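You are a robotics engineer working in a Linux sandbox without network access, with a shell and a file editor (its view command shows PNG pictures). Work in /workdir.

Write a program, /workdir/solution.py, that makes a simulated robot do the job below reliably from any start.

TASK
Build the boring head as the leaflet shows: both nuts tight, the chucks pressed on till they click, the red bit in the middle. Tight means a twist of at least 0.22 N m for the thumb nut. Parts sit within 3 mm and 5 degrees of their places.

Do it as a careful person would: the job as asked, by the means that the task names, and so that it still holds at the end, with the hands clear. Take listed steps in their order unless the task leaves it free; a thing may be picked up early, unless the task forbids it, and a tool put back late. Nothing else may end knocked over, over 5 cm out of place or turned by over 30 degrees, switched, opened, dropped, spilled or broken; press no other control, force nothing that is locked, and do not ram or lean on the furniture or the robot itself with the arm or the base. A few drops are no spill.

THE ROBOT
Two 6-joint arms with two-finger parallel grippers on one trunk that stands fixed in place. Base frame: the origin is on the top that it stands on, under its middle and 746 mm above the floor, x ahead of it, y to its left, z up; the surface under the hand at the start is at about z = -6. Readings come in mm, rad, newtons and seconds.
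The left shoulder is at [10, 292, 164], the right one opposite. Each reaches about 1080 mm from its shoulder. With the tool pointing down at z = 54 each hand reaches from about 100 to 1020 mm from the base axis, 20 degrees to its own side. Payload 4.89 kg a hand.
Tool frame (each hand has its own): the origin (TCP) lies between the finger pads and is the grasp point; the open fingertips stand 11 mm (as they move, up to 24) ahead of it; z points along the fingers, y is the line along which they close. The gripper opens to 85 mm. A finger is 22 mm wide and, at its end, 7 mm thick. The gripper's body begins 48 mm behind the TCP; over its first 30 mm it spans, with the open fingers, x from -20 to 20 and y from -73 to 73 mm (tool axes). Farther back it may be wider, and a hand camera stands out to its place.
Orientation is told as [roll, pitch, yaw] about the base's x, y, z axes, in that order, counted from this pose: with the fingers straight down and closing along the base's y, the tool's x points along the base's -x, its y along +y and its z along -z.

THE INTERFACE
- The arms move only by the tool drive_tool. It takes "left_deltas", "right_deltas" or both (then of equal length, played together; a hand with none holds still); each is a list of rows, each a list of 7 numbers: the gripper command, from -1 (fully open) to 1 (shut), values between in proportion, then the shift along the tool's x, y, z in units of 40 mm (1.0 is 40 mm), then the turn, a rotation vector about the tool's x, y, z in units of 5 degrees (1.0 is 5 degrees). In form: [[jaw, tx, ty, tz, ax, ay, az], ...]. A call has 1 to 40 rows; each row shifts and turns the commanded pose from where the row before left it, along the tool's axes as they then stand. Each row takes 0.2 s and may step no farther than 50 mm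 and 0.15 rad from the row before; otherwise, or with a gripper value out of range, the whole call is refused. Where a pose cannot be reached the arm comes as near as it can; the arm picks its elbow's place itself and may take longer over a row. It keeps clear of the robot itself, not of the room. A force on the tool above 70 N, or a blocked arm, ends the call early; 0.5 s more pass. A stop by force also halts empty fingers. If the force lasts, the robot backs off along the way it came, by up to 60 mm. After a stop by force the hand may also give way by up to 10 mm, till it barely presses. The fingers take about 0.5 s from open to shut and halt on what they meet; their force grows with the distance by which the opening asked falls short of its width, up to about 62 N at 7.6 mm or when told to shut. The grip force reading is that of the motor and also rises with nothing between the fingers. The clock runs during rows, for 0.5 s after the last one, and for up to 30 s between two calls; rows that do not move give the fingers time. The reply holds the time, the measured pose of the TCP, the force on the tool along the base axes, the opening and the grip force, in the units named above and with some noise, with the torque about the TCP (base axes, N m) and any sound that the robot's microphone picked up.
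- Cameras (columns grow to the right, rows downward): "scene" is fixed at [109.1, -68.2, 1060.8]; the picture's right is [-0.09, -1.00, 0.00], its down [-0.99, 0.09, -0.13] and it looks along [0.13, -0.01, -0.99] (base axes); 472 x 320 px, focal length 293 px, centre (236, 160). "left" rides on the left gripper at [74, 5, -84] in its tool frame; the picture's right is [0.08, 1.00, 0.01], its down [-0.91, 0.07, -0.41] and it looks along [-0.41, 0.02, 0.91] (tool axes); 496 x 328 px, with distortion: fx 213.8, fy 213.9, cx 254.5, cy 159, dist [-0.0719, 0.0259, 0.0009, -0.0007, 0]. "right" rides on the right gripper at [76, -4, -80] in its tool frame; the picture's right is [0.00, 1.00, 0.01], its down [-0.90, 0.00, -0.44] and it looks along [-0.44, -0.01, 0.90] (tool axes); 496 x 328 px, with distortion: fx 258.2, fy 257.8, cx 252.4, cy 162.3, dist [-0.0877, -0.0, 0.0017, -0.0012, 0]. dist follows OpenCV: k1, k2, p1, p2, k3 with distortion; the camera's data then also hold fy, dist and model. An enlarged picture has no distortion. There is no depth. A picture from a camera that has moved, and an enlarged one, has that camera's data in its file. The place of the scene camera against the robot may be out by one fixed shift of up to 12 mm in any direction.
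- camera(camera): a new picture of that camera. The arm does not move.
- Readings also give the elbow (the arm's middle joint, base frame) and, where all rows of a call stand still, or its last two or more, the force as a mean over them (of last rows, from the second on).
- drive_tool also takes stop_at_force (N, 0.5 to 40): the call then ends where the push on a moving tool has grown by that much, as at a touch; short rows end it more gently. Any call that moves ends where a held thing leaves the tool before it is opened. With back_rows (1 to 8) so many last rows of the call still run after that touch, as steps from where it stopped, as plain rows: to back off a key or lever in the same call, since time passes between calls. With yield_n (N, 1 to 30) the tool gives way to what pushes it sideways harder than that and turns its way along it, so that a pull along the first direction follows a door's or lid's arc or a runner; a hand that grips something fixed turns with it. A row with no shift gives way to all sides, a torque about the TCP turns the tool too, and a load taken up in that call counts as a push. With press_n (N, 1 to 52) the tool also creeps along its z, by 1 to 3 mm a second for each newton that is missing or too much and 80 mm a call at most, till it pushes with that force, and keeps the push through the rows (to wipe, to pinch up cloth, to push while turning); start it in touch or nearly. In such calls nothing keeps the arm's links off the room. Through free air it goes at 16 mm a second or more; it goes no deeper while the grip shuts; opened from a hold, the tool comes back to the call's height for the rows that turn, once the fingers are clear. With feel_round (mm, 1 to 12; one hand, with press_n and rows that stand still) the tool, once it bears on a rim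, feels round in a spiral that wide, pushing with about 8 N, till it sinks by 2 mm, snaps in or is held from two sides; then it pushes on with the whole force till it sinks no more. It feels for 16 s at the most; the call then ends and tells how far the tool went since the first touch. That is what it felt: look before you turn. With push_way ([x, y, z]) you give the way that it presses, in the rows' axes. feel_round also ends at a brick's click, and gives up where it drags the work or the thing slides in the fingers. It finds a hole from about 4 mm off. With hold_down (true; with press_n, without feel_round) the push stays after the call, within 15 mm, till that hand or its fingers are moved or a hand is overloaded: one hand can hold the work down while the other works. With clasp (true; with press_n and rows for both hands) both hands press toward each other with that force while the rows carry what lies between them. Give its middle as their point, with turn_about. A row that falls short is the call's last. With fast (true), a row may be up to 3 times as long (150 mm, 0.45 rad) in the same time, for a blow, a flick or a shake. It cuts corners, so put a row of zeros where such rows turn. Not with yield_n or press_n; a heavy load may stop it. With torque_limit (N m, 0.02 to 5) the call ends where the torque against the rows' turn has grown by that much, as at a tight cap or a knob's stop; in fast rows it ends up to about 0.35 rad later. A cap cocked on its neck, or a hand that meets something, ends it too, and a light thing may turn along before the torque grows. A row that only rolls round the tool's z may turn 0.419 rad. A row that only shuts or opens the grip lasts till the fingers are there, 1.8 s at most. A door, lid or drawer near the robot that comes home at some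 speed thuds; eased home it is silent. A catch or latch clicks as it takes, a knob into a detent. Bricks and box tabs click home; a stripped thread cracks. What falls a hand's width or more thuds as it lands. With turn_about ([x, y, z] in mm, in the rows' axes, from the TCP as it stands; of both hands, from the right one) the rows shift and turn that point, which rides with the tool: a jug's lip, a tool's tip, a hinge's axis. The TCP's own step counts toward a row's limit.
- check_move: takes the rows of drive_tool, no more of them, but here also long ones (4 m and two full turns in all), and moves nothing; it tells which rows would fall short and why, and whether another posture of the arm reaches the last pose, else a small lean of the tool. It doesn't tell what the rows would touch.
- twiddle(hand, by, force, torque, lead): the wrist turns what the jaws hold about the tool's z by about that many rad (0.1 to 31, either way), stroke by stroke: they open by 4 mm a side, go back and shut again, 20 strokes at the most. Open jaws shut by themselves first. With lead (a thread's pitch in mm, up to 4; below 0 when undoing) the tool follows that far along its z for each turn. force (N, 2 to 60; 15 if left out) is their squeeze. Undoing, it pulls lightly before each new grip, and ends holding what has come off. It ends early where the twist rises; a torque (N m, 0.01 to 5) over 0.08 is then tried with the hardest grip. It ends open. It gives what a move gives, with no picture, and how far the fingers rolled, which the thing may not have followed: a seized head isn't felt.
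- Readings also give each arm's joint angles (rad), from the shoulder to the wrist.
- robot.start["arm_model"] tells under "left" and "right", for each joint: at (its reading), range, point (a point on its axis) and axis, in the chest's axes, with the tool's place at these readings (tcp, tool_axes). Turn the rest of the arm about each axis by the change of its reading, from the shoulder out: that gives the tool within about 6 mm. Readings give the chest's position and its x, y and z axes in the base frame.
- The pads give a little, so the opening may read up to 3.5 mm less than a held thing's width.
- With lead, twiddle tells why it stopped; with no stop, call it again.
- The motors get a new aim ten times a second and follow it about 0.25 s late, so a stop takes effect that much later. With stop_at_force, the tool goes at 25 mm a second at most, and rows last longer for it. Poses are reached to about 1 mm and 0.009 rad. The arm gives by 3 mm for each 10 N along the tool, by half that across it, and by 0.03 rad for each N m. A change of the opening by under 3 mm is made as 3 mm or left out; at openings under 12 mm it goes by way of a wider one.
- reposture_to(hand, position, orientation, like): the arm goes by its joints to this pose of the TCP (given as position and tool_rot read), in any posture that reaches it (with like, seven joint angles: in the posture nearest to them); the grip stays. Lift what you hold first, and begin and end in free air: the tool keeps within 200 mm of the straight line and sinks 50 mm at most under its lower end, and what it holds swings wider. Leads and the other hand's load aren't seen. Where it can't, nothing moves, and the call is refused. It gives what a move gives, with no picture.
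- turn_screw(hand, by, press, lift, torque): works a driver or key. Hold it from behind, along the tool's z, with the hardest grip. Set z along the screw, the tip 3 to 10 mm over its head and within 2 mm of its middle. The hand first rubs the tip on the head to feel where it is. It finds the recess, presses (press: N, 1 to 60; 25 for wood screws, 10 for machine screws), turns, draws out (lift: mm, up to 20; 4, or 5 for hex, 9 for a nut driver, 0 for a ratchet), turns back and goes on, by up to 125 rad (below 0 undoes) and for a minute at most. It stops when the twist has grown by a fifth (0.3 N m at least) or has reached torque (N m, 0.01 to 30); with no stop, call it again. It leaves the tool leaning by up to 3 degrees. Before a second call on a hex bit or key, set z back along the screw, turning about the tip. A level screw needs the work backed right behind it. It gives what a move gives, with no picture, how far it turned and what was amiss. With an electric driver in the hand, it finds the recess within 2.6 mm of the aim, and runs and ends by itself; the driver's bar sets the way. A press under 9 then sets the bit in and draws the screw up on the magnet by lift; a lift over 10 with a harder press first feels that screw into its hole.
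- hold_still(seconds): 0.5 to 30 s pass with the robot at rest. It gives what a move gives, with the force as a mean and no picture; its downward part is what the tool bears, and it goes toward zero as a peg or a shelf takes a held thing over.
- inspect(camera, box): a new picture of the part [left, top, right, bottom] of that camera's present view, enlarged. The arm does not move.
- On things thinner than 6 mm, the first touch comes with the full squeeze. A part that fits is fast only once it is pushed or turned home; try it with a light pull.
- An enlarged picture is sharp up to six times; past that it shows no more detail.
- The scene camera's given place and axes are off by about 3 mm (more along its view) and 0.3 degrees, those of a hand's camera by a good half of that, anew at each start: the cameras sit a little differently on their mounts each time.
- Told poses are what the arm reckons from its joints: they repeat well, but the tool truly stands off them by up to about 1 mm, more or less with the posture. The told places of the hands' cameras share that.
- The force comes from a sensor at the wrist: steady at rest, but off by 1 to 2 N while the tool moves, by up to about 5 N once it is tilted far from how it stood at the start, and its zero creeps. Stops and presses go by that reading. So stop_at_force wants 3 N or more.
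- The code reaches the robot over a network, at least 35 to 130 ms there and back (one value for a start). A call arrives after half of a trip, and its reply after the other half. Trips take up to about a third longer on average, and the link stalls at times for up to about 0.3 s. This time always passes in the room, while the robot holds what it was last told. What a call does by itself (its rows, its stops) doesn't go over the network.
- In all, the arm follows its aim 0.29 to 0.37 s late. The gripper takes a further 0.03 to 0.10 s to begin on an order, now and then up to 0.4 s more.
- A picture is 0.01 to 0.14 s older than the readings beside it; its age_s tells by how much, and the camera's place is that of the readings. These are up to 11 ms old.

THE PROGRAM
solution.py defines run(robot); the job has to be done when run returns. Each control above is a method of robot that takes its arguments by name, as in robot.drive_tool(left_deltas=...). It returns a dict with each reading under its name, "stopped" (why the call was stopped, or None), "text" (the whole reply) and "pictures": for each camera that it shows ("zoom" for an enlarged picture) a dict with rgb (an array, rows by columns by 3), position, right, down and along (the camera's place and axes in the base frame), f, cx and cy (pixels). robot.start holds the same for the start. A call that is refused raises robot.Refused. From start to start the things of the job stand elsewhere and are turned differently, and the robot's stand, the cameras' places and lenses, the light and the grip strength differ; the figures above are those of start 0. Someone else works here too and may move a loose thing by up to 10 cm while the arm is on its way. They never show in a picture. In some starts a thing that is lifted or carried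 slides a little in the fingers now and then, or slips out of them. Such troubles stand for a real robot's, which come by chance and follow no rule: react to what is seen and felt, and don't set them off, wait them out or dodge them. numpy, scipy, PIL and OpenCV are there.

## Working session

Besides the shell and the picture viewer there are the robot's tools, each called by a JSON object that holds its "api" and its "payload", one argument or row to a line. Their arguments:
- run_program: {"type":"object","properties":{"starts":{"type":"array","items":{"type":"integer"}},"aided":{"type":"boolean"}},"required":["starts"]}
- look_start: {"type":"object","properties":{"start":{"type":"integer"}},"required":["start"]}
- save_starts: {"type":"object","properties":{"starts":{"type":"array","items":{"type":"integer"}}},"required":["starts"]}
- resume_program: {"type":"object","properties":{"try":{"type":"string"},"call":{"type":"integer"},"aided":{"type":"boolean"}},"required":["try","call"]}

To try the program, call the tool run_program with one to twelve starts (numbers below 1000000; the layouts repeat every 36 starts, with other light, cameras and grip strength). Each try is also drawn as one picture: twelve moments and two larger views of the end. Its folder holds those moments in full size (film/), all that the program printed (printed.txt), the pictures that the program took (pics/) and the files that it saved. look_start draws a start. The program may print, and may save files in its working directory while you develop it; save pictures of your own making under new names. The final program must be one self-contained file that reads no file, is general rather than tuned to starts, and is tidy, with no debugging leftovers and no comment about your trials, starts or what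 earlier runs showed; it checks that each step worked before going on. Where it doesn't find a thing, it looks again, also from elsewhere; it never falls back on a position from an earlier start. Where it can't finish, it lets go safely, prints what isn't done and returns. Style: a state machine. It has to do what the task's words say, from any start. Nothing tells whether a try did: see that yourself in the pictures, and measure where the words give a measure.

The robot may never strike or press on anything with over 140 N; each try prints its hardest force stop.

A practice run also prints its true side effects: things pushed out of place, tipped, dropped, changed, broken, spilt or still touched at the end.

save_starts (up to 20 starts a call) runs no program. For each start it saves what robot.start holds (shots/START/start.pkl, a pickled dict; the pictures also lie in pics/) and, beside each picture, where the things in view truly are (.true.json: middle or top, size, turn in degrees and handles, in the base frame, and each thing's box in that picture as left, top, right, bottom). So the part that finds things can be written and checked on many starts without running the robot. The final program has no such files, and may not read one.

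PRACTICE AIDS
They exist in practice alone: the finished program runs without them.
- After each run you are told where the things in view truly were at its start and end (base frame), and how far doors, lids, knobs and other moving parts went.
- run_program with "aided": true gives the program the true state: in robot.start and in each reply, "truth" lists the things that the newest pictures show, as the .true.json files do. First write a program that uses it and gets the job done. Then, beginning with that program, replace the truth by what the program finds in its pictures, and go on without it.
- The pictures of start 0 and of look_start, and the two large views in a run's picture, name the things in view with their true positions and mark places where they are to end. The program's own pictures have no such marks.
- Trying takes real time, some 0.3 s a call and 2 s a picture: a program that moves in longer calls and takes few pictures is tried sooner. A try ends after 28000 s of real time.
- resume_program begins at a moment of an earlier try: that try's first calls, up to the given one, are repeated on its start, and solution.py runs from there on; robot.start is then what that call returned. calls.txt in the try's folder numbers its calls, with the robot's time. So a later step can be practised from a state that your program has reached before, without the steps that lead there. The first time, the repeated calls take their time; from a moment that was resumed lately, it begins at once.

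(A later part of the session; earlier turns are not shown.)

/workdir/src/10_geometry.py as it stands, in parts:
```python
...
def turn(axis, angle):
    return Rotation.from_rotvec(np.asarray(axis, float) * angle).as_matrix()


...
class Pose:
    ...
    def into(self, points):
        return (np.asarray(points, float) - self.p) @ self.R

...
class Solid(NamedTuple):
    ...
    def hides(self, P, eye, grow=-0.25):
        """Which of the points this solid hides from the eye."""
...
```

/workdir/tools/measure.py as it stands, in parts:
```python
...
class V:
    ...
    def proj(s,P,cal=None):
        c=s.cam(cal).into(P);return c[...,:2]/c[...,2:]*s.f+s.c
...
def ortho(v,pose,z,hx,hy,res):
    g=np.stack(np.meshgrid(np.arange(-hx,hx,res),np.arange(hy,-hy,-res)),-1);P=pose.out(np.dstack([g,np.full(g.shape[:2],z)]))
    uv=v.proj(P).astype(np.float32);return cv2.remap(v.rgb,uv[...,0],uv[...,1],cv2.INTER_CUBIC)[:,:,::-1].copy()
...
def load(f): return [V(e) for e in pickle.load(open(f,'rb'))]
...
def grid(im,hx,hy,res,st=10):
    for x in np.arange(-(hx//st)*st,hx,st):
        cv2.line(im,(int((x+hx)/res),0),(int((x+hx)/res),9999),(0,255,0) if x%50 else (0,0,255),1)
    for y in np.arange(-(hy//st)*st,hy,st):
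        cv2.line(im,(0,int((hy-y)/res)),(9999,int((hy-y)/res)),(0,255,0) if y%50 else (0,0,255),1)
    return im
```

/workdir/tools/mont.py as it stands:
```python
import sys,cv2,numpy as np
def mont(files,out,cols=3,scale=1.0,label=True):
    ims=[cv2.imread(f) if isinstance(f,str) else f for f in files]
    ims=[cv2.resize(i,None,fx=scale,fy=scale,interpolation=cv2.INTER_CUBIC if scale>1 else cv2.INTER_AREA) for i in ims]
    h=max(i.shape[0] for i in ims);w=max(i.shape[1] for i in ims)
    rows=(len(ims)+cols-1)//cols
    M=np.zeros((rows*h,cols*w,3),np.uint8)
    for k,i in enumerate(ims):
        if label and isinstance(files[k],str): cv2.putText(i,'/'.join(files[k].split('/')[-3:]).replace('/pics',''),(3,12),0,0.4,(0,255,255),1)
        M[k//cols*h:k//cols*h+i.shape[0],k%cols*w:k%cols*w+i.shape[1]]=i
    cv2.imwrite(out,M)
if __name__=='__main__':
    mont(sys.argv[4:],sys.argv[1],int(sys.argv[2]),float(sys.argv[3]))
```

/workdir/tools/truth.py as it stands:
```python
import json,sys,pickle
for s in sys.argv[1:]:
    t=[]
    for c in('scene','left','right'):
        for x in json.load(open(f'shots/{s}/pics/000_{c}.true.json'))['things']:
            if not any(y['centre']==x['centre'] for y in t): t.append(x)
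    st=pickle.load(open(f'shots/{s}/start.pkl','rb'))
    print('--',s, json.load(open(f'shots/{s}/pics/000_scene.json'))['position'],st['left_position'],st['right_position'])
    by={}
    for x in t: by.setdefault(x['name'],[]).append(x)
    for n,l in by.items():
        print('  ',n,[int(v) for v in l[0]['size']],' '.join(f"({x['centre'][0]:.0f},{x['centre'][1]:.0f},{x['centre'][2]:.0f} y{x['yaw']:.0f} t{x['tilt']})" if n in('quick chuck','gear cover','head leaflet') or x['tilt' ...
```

View /workdir/out/a.png

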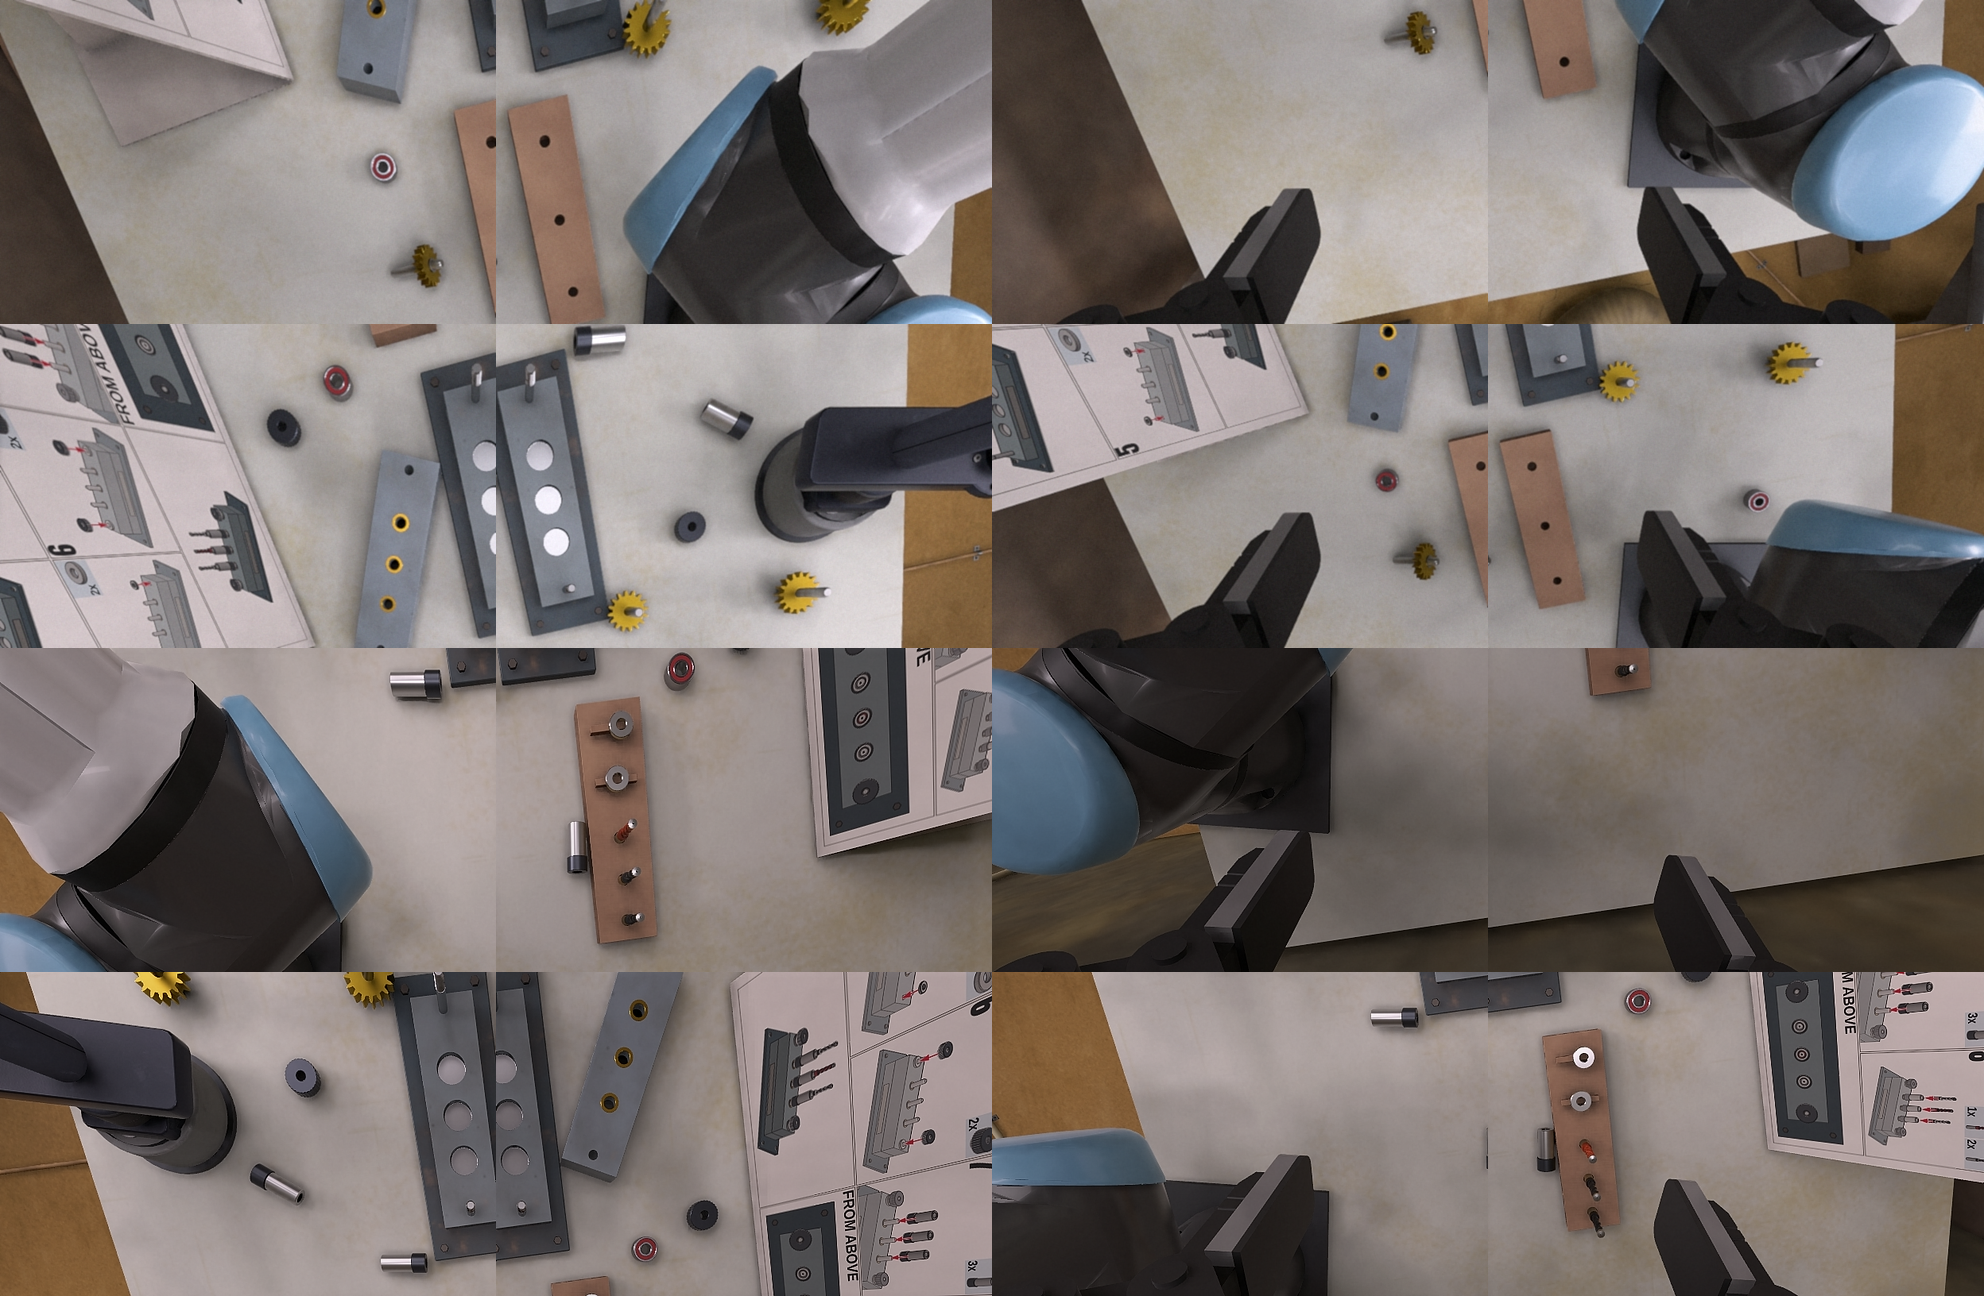

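View /workdir/out/b.png

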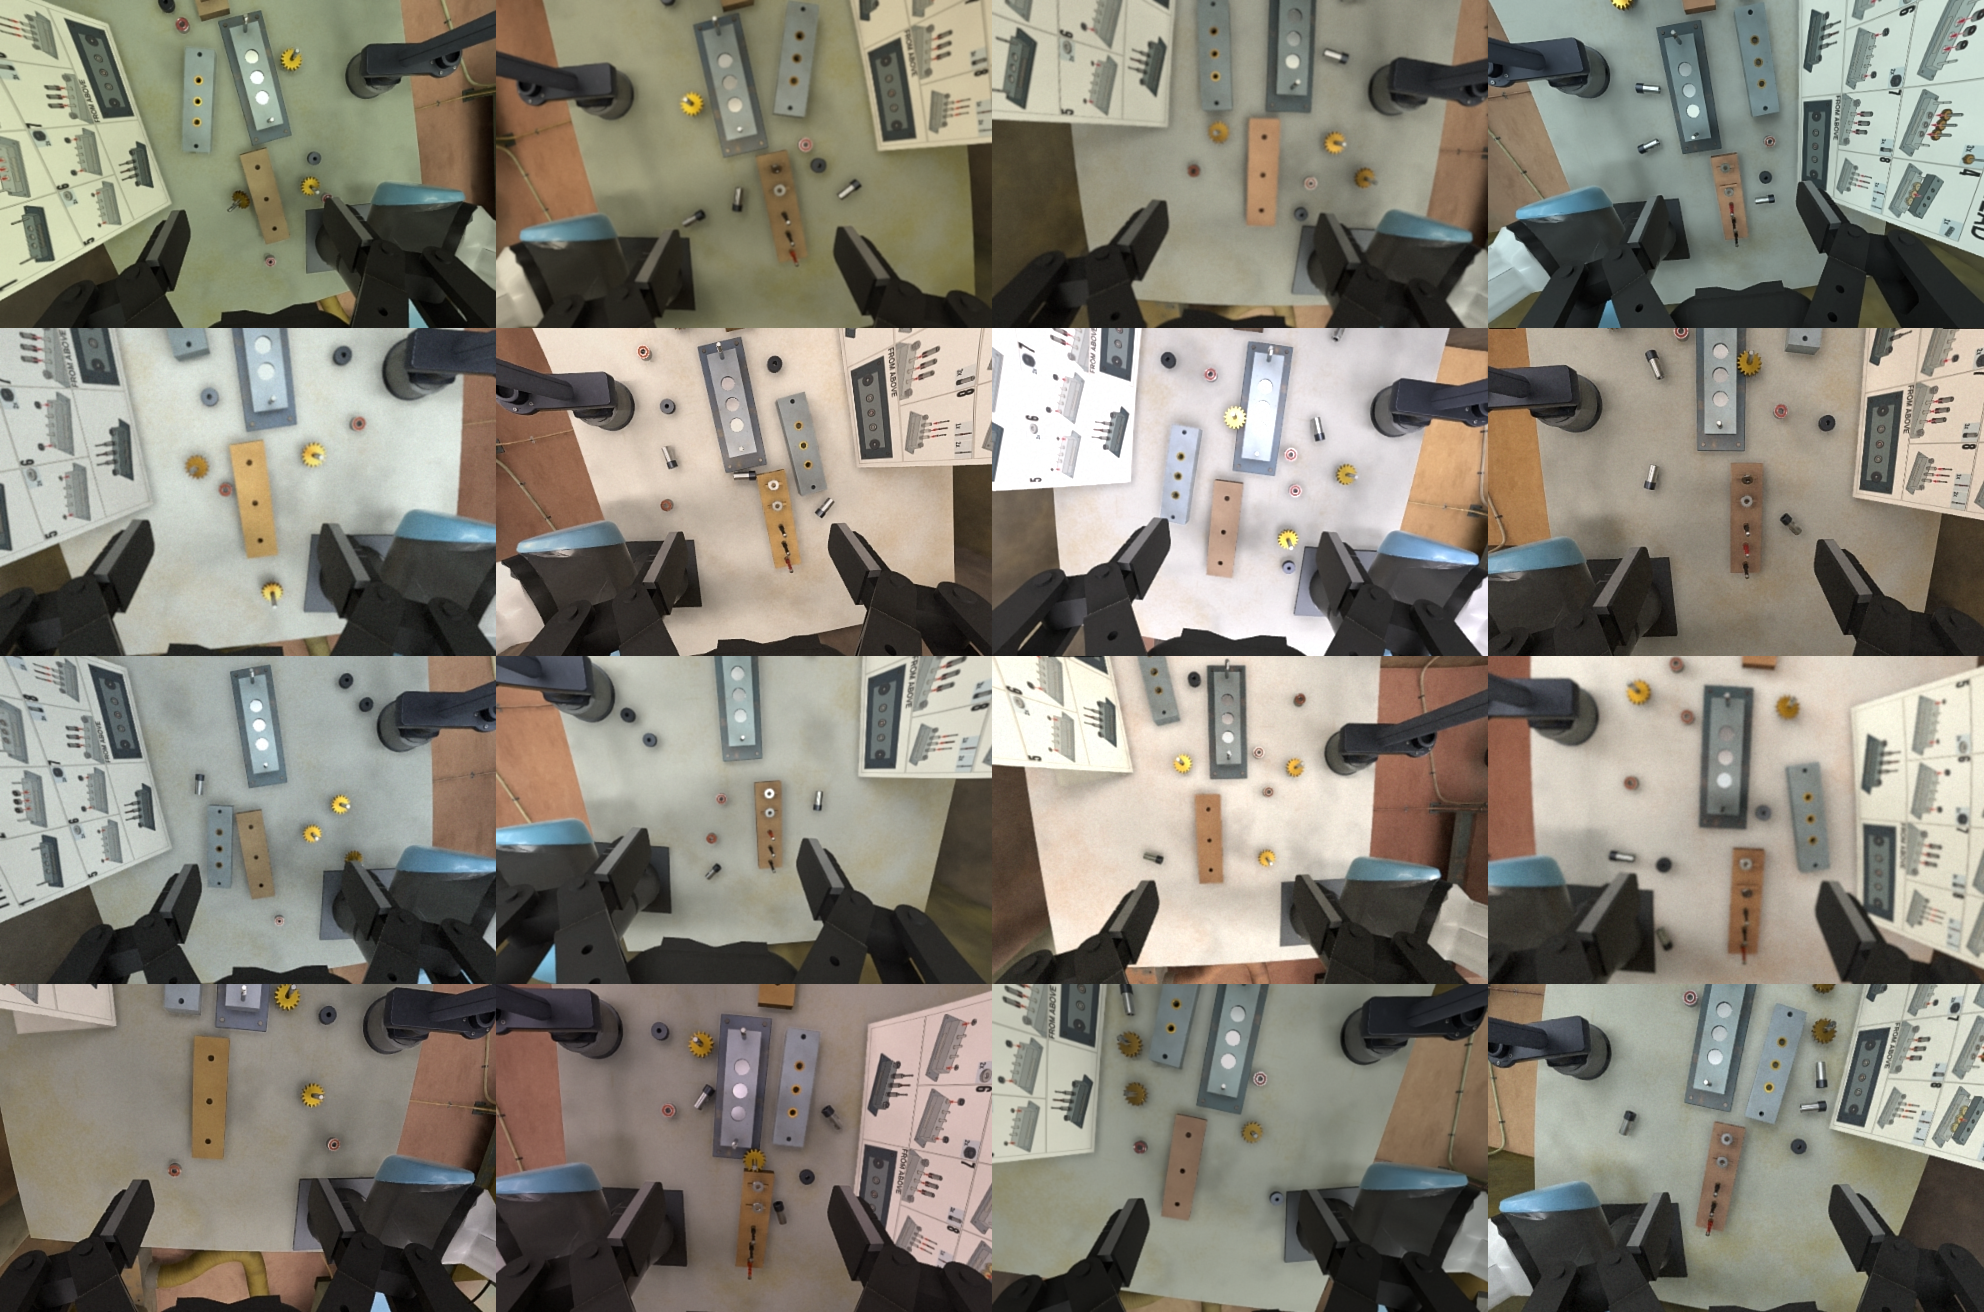

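```bash
cd /workdir; cat > tools/m5.py <<'E'
exec(open('tools/measure.py').read())
def load11(s):
    log,truth=pickle.load(open(f'runs/011_start{s}/log.pkl','rb'))
    for e in log: e['pic']['rgb']=cv2.imdecode(e['pic']['rgb'],1)
    return [V(e) for e in log if e['name'] in('survey','leaflet')],truth
if __name__=='__main__':
  o=[]
  for s in (73,4,14,9):
    vs,truth=load11(s)
    t=[x for x in truth if 'leaflet' in x['name']][0];print(t)
    a,b=[v for v in vs if v.e['name']=='leaflet']
    c=[vs[4],vs[6],vs[14],vs[16]]
    best=[]
    def pose(tilt,d): 
        R=turn(Z,np.radians(t['yaw']));return Pose(np.array(t['centre'])+R@[0,d,0],R@turn(X,np.radians(tilt)))
    def hp(v,P):
        im=ortho(v,P,0,190,130,2).astype(np.float32).mean(2);m=cv2.erode((im>0).astype(np.uint8),np.ones((11,11)));im=np.log(im+10)
        return np.clip(cv2.GaussianBlur(im,(0,0),1)-cv2.GaussianBlur(im,(0,0),3),-.1,.1)*m
    for tilt in range(48,75,1):
        for d in range(-50,12,2):
            P=pose(tilt,d);A=hp(a,P)+hp(b,P);best.append((sum((A*hp(v,P)).sum() for v in c),tilt,d))
    best.sort();print(best[-3:]);P=pose(*best[-1][1:]);k=t['size'][0]/420
    o.append(grid(ortho(a,P,0,250*k,200*k,.5*k),250,200,.5,50))
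  mont(o,'out/a.png',2)
E
python3 tools/m5.py
```

```text
Traceback (most recent call last):
  File "/workdir/tools/m5.py", line 10, in <module>
    t=[x for x in truth if 'leaflet' in x['name']][0];print(t)
      ~~~~~~~~~~~~~~~~~~~~~~~~~~~~~~~~~~~~~~~~~~~~^^^
IndexError: list index out of range
```

View /workdir/out/a.png

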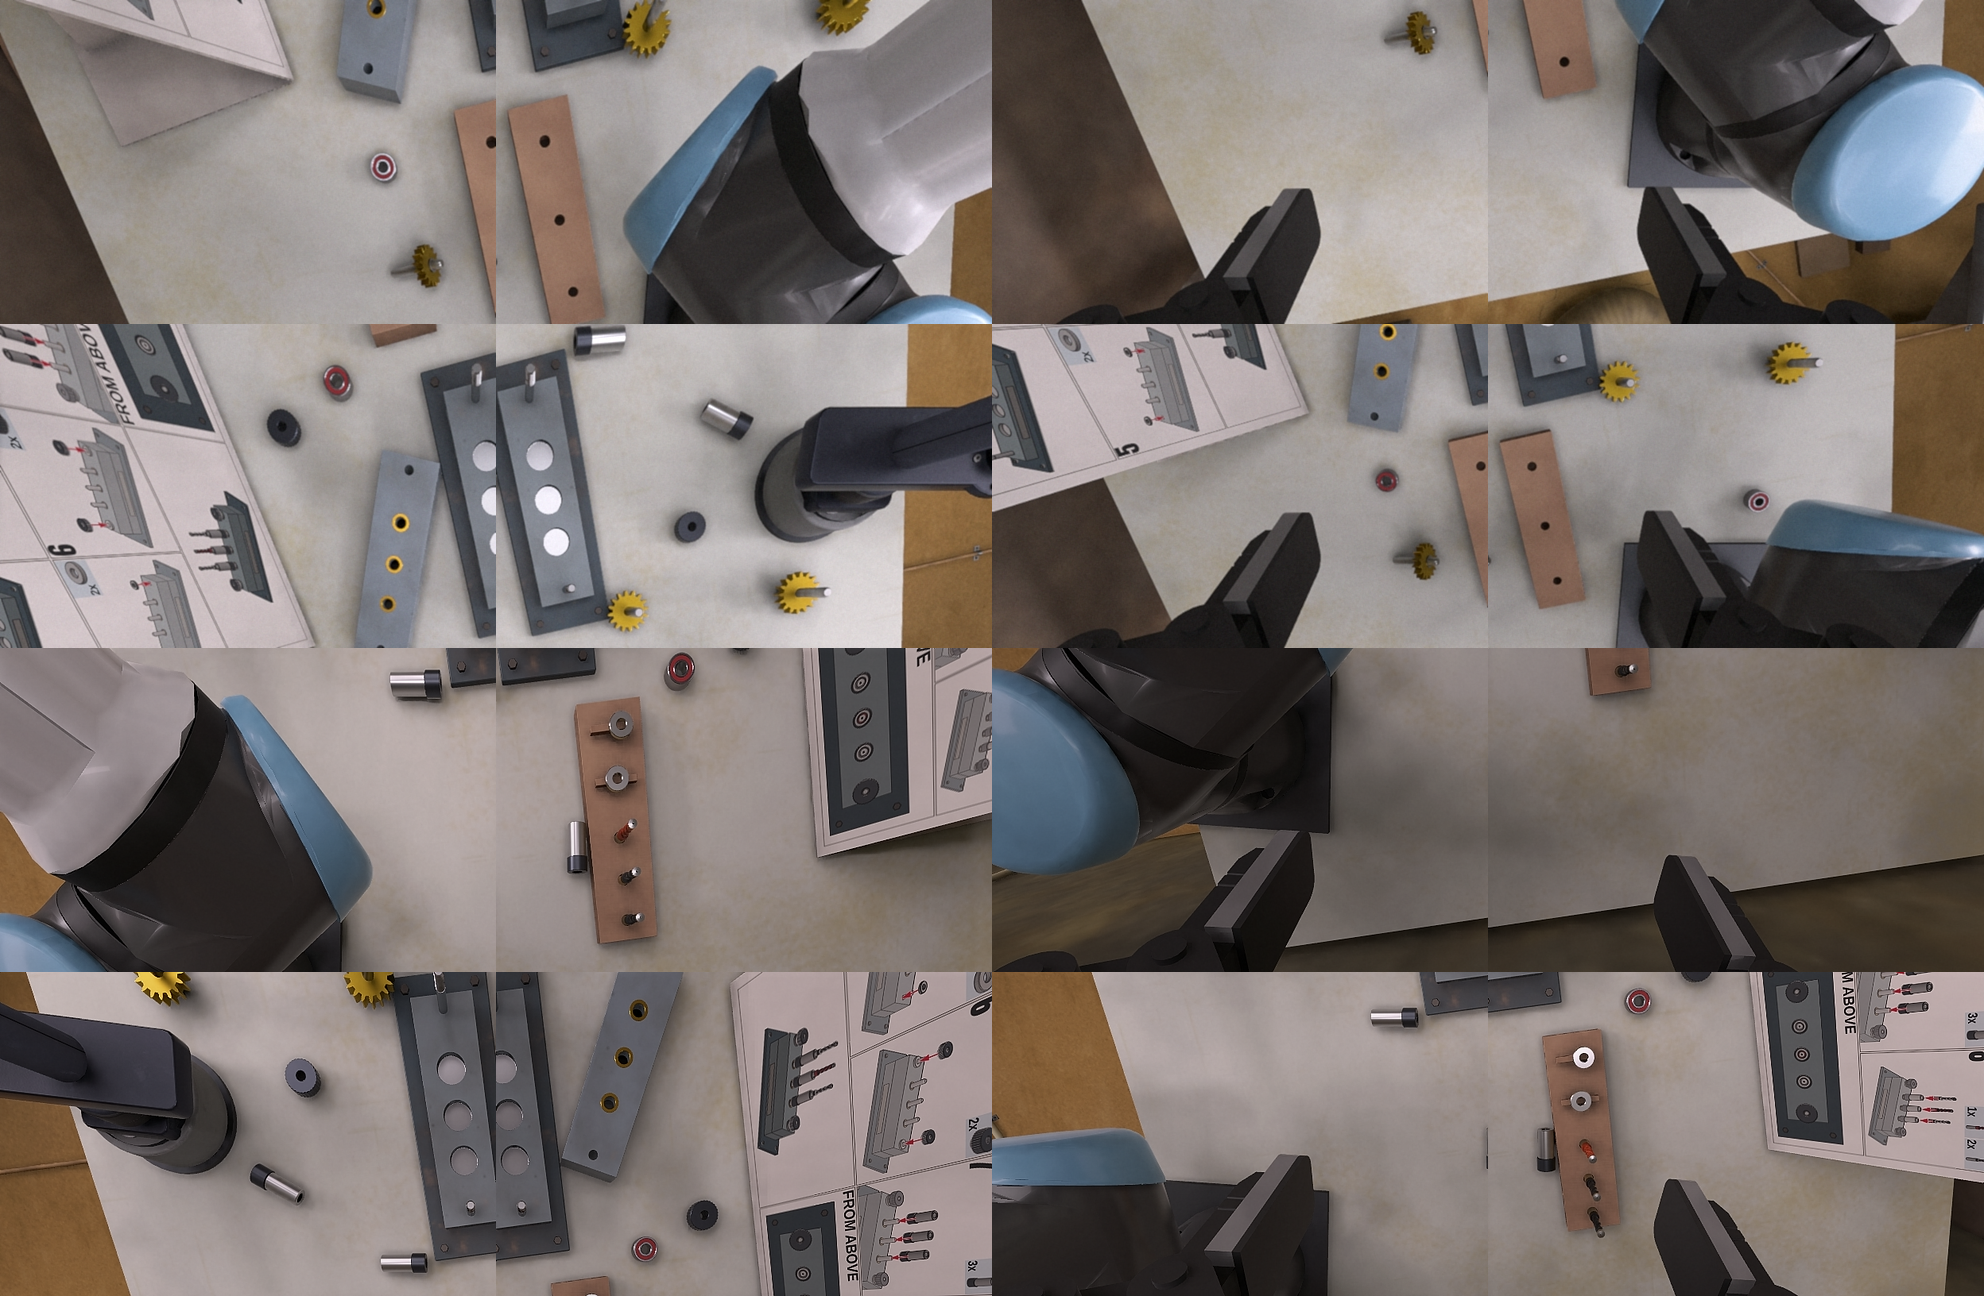

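```bash
cd /workdir; python3 - <<'E'
import re
s=open('tools/m5.py').read()
s=s.replace("t=[x for x in truth if 'leaflet' in x['name']][0];print(t)","import json;t=[x for c in('scene','left','right') for x in json.load(open(f'shots/{s}/pics/000_{c}.true.json'))['things'] if 'leaflet' in x['name']][0];print(t,sorted(x['name'][-5:] for x in truth))")
open('tools/m5.py','w').write(s)
E
python3 tools/m5.py
```

```text
Traceback (most recent call last):
  File "/workdir/tools/m5.py", line 10, in <module>
    import json;t=[x for c in('scene','left','right') for x in json.load(open(f'shots/{s}/pics/000_{c}.true.json'))['things'] if 'leaflet' in x['name']][0];print(t,sorted(x['name'][-5:] for x in truth))
                  ~~~~~~~~~~~~~~~~~~~~~~~~~~~~~~~~~~~~~~~~~~~~~~~~~~~~~~~~~~~~~~~~~~~~~~~~~~~~~~~~~~~~~~~~~~~~~~~~~~~~~~~~~~~~~~~~~~~~~~~~~~~~~~~~~~~~~~^^^
IndexError: list index out of range
```

```bash
cd /workdir; grep -l leaflet shots/*/pics/*.true.json | cut -d/ -f2 | sort -un | tr '\n' ' '; python3 - <<'E'
import pickle
for s in (73,4,7,8,9,14,15,17,18,19):
    log,truth=pickle.load(open(f'runs/011_start{s}/log.pkl','rb'))
    print(s,len(truth),[x for x in truth if 'leaf' in x['name']])
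E
```

```text
0 5 6 11 12 16 18 19 36 37 44 72 73 16 []
4 17 []
7 16 []
8 17 []
9 18 [{'name': 'head leaflet', 'centre': [633.0, 82.0, 120.0], 'size': [396.0, 182.0, 250.0], 'yaw': -80.0, 'tilt': 0, 'foot_top_z': [-5.0, 245.0]}]
14 17 []
15 17 []
17 17 []
18 18 [{'name': 'head leaflet', 'centre': [613.0, -5.0, 118.0], 'size': [394.0, 181.0, 249.0], 'yaw': -104.0, 'tilt': 0, 'foot_top_z': [-7.0, 242.0]}]
19 18 [{'name': 'head leaflet', 'centre': [616.0, -87.0, 124.0], 'size': [417.0, 191.0, 263.0], 'yaw': -91.0, 'tilt': 0, 'foot_top_z': [-8.0, 256.0]}]
```

```bash
cd /workdir; sed -i "s/for s in (73,4,14,9)/for s in (73,18,19,9)/; s/t=\[x for c in('scene','left','right') for x in json/t=[x for c in('scene','left','right') for x in truth+json/; s/print(t,sorted(x\['name'\]\[-5:\] for x in truth))/print(t)/; s/mont(o,'out\/a.png',2)/mont(o,'out\/a.png',2,.9)/" tools/m5.py; python3 tools/m5.py
```

```text
Traceback (most recent call last):
  File "/workdir/tools/m5.py", line 10, in <module>
    import json;t=[x for c in('scene','left','right') for x in truth+json.load(open(f'shots/{s}/pics/000_{c}.true.json'))['things'] if 'leaflet' in x['name']][0];print(t)
                  ~~~~~~~~~~~~~~~~~~~~~~~~~~~~~~~~~~~~~~~~~~~~~~~~~~~~~~~~~~~~~~~~~~~~~~~~~~~~~~~~~~~~~~~~~~~~~~~~~~~~~~~~~~~~~~~~~~~~~~~~~~~~~~~~~~~~~~~~~~~~^^^
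IndexError: list index out of range
```

```bash
cd /workdir; grep -H -o '.\{0,30\}leaflet.\{0,200\}' shots/73/pics/*.true.json shots/37/pics/*.true.json; python3 tools/truth.py 73 37 | grep -i leaf; sed -i "s/for s in (73,18,19,9)/for s in (18,19,9)/" tools/m5.py;  python3 tools/m5.py
```

```text
shots/37/pics/000_left.true.json: 68, 21, 88]}, {"name": "head leaflet", "centre": [627.0, 88.0, 130.0], "size": [419.0, 192.0, 264.0], "yaw": -79.0, "tilt": 0, "foot_top_z": [-3.0, 262.0], "box": [-31, 79, 341, 339]}]}
shots/37/pics/000_right.true.json:[-3.0, 15.0]}, {"name": "head leaflet", "centre": [627.0, 88.0, 130.0], "size": [419.0, 192.0, 264.0], "yaw": -79.0, "tilt": 0, "foot_top_z": [-3.0, 262.0], "box": [341, 18, 521, 313]}]}
shots/37/pics/000_scene.true.json:9, 315, 221]}, {"name": "head leaflet", "centre": [627.0, 88.0, 130.0], "size": [419.0, 192.0, 264.0], "yaw": -79.0, "tilt": 0, "foot_top_z": [-3.0, 262.0], "box": [260, 13, 423, 189]}]}
   head leaflet [419, 192, 264] (627,88,130 y-79 t0)
{'name': 'head leaflet', 'centre': [613.0, -5.0, 118.0], 'size': [394.0, 181.0, 249.0], 'yaw': -104.0, 'tilt': 0, 'foot_top_z': [-7.0, 242.0]}
[(np.float32(95.0889), 59, -22), (np.float32(95.18668), 62, -24), (np.float32(95.671936), 60, -22)]
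{'name': 'head leaflet', 'centre': [616.0, -87.0, 124.0], 'size': [417.0, 191.0, 263.0], 'yaw': -91.0, 'tilt': 0, 'foot_top_z': [-8.0, 256.0]}
[(np.float32(116.32544), 62, -22), (np.float32(116.33436), 59, -18), (np.float32(116.800545), 59, -20)]
{'name': 'head leaflet', 'centre': [633.0, 82.0, 120.0], 'size': [396.0, 182.0, 250.0], 'yaw': -80.0, 'tilt': 0, 'foot_top_z': [-5.0, 245.0]}
[(np.float32(136.16965), 63, -16), (np.float32(136.39957), 60, -14), (np.float32(137.48288), 61, -14)]
```

View /workdir/out/a.png

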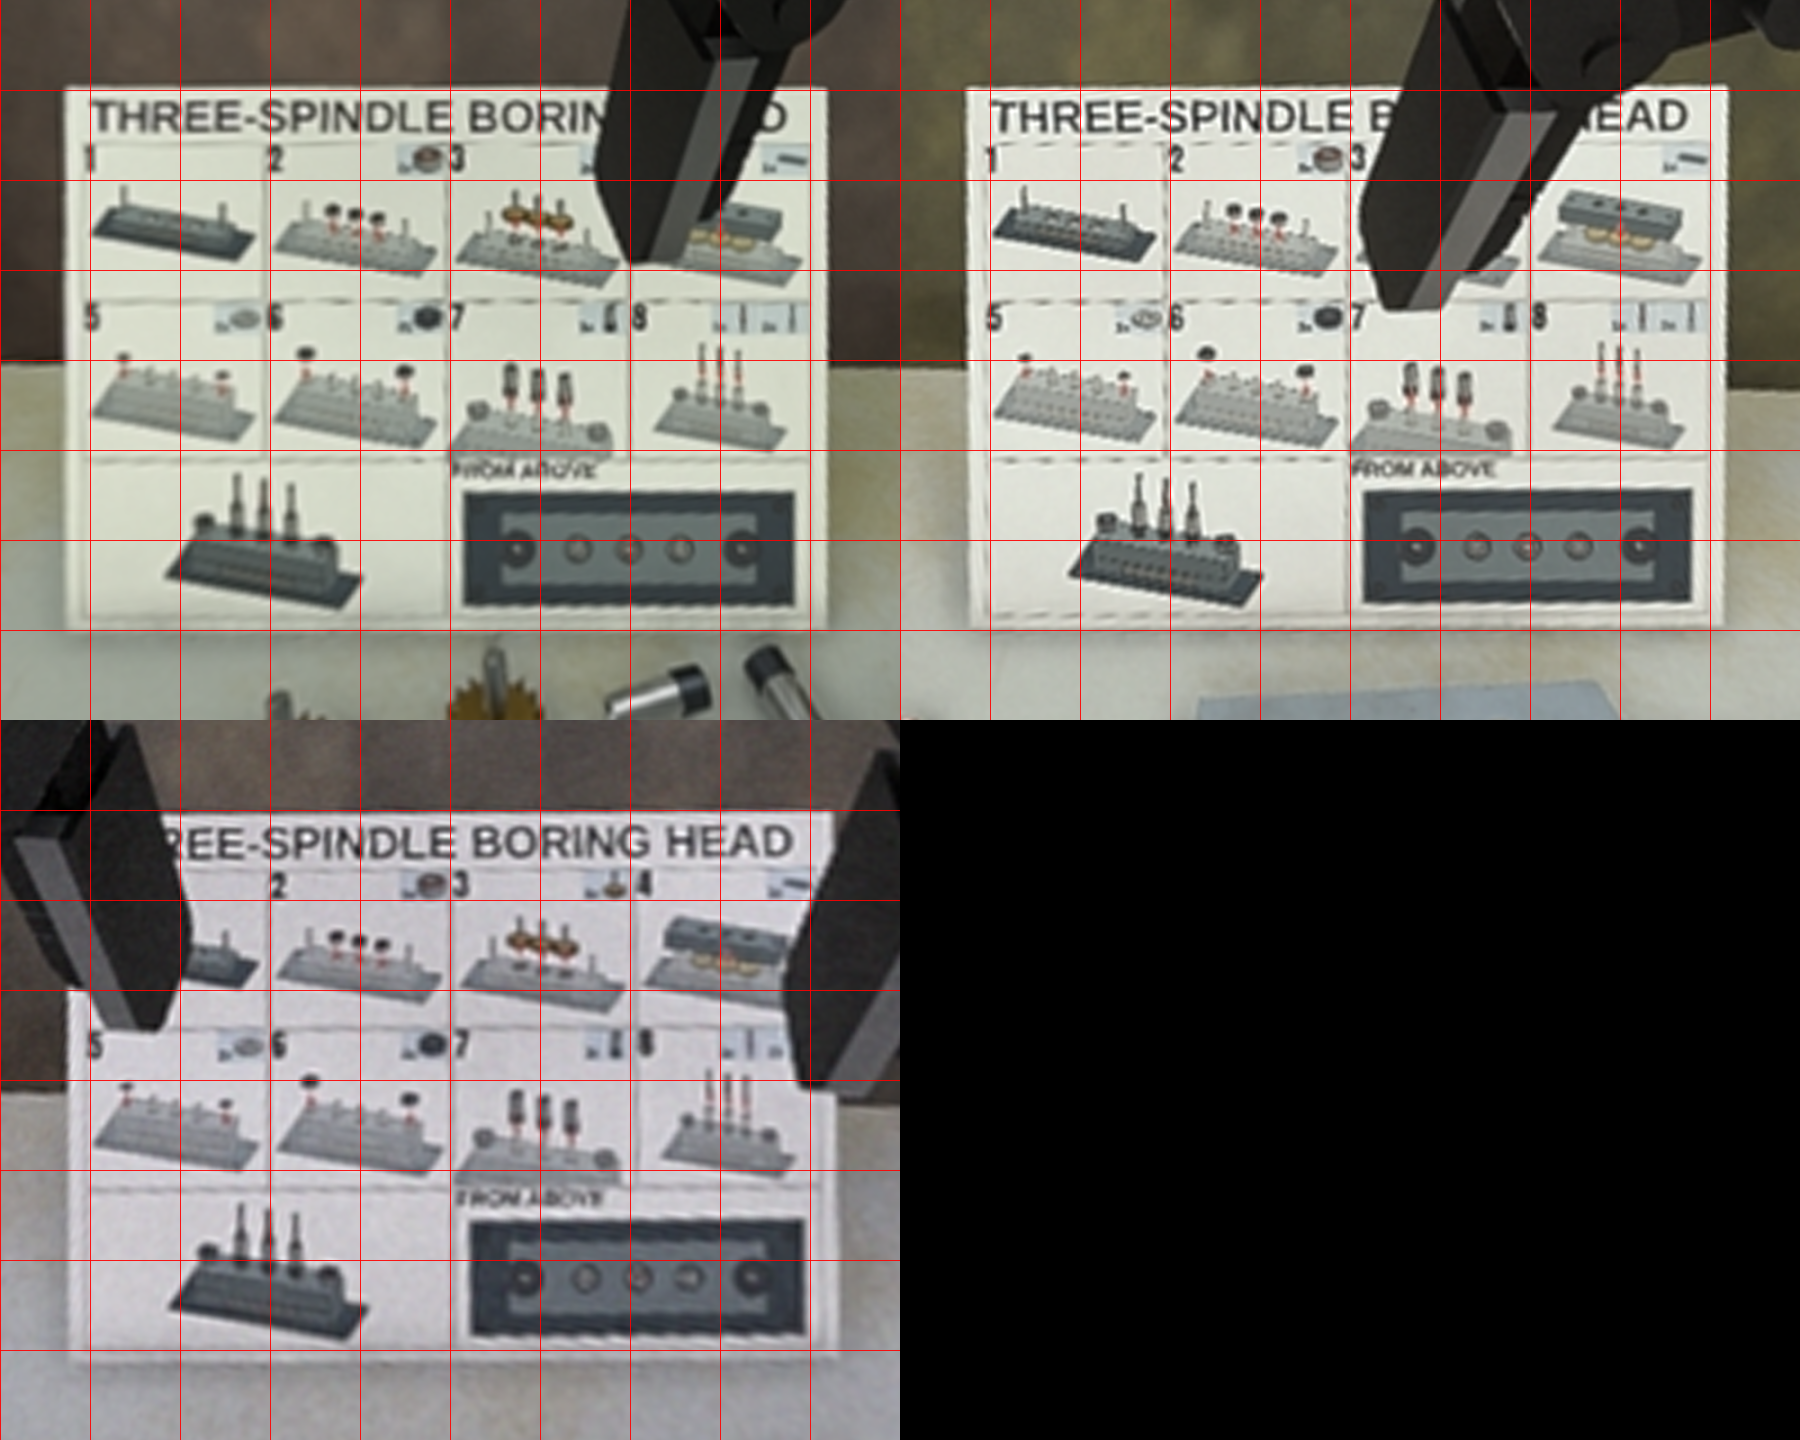

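```bash
cd /workdir; cat > tools/m6.py <<'E'
import sys;sys.argv=['x']
__name__='m';exec(open('tools/m5.py').read())
def circ(r,z,n=8): t=np.arange(n)*2*np.pi/n;return np.c_[r*np.cos(t),r*np.sin(t),np.full(n,z)]
marks={'ball bearing':circ(9,12),'geared spindle':circ(13,17),'thumb nut':circ(10,15),'quick chuck':circ(5,7),'gear cover':np.vstack([circ(6.9,30,4)+[x,0,0] for x in(-40,0,40)]),'covertop':np.array([[x,y,30] for x in(-65,-20,20,65) for y in(-18,18)])}
res={}
names=set()
for s in (73,4,7,8,9,14,15,17,18,19):
    vs,truth=load11(s);sc=[x for x in truth if x['name']=='gear cover'][0]['size'][0]/200
    truth+=[dict(x,name='covertop') for x in truth if x['name']=='gear cover']
    bits=[x for x in truth if 'bit' in x['name']]
    for v in vs:
        if v.e['name']!='survey':continue
        L=np.log(cv2.GaussianBlur(v.rgb.astype(np.float32),(0,0),.8)+10);f=L[::4,::4].reshape(-1,3);l=f.min(1);w=np.median(f[l>=np.percentile(l,70)],0)
        res.setdefault('white',[]).append([np.exp(w.mean())/100,w[0]-w[1],w[1]-w[2]])
        for t in truth:
            n=t['name'];names.add(n)
            if 'bit' in n: m=np.array([[0,0,z] for z in range(32,60,4)])
            elif 'washer' in n: m=circ(8,4)
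            elif n in marks: m=marks[n]
            else: continue
            R=turn(Z,np.radians(t['yaw']))@turn(Y,np.radians(t['tilt']));P=Pose(np.array(t['centre'])-R[:,2]*t['size'][2]/2,R).out(m*sc)
            for n,P in [(n,P)]+([('wood',np.array([[t['centre'][0]+d,t['centre'][1],t['centre'][2]-20] for d in(-20,-16,16,20)]))] if t is bits[0] else []):
                u=np.round(v.proj(P)).astype(int)
                if (u<0).any() or (u>=[496,324]).any():continue
                if any(box(36,70,-70,13,0,sg*(v.e['open']/2+29)).hides(v.tool.into(P),v.tool.into(v.cam().p),3).any() for sg in(-1,1)):continue
                c=np.median(L[u[:,1],u[:,0]]-w,0);res.setdefault(n,[]).append([c.mean(),c[0]-c[1],c[1]-c[2]])
print(names)
for n,r in res.items():
    r=np.array(r);print(f'{n:16}',len(r),*[np.percentile(r[:,k],[3,15,50,85,97]) for k in range(3)])
E
python3 tools/m6.py
```

```text
{'thick washer', 'thumb nut', 'red dowel bit', 'black dowel bit', 'gear cover', 'quick chuck', 'head leaflet', 'ball bearing', 'geared spindle', 'covertop'}
white            160 [1.28 1.53 1.83 2.2  2.33] [-0.07 -0.05  0.01  0.07  0.11] [-0.04 -0.01  0.06  0.12  0.2 ]
geared spindle   64 [-1.07 -0.82 -0.42 -0.13 -0.  ] [-0.07  0.02  0.17  0.24  0.28] [-0.04  0.2   0.79  0.92  1.12]
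ball bearing     64 [-1.   -0.79 -0.51 -0.27 -0.06] [-0.    0.15  0.3   0.55  0.63] [-0.14 -0.06  0.02  0.2   0.59]
thumb nut        38 [-1.34 -1.23 -0.88 -0.49 -0.39] [-0.25 -0.07 -0.05 -0.03 -0.02] [-0.17 -0.15 -0.12 -0.09 -0.06]
gear cover       12 [-0.95 -0.78 -0.56 -0.35 -0.24] [0.02 0.06 0.13 0.15 0.17] [0.15 0.23 0.38 0.53 0.68]
covertop         10 [-0.49 -0.47 -0.37 -0.25 -0.12] [-0.1  -0.1  -0.09 -0.08 -0.07] [-0.1  -0.09 -0.06 -0.05 -0.04]
quick chuck      72 [-1.45 -1.21 -0.97 -0.73 -0.57] [-0.09 -0.07 -0.04 -0.03 -0.01] [-0.17 -0.14 -0.12 -0.06 -0.01]
black dowel bit  55 [-1.59 -1.37 -0.88  0.07  0.4 ] [-0.04 -0.01  0.07  0.13  0.15] [-0.14 -0.05  0.    0.07  0.11]
wood             23 [-0.74 -0.65 -0.39 -0.31 -0.17] [0.16 0.18 0.21 0.27 0.3 ] [0.11 0.13 0.17 0.34 0.41]
thick washer     48 [-0.93 -0.67 -0.12  0.24  0.48] [-0.03 -0.01  0.01  0.05  0.12] [-0.08 -0.06 -0.02  0.04  0.1 ]
red dowel bit    24 [-1.16 -0.99 -0.78  0.16  0.4 ] [-0.02  0.07  0.6   0.92  1.08] [-0.14 -0.07  0.01  0.27  0.59]
```

```bash
cd /workdir; cat > /tmp/a.py <<'E'
exec(open('tools/measure.py').read())
vs=load('runs/005_start36/log.pkl')
mont([vs[k].rgb[:,84:412,::-1].copy() for k in (9,11,12,13,15,16,17,19,20,21,23,24,29,31,33,35,36,38)],'out/a.png',6)
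print([(k,v.e['name']) for k,v in enumerate(vs)][25:41])
E
python3 /tmp/a.py
```

```text
[(25, 'washer'), (26, 'rack'), (27, 'washer'), (28, 'rack'), (29, 'washer'), (30, 'rack'), (31, 'washer'), (32, 'rack'), (33, 'bits'), (34, 'bits'), (35, 'bits'), (36, 'bits'), (37, 'fingers'), (38, 'fingers'), (39, 'fingers'), (40, 'fingers')]
```

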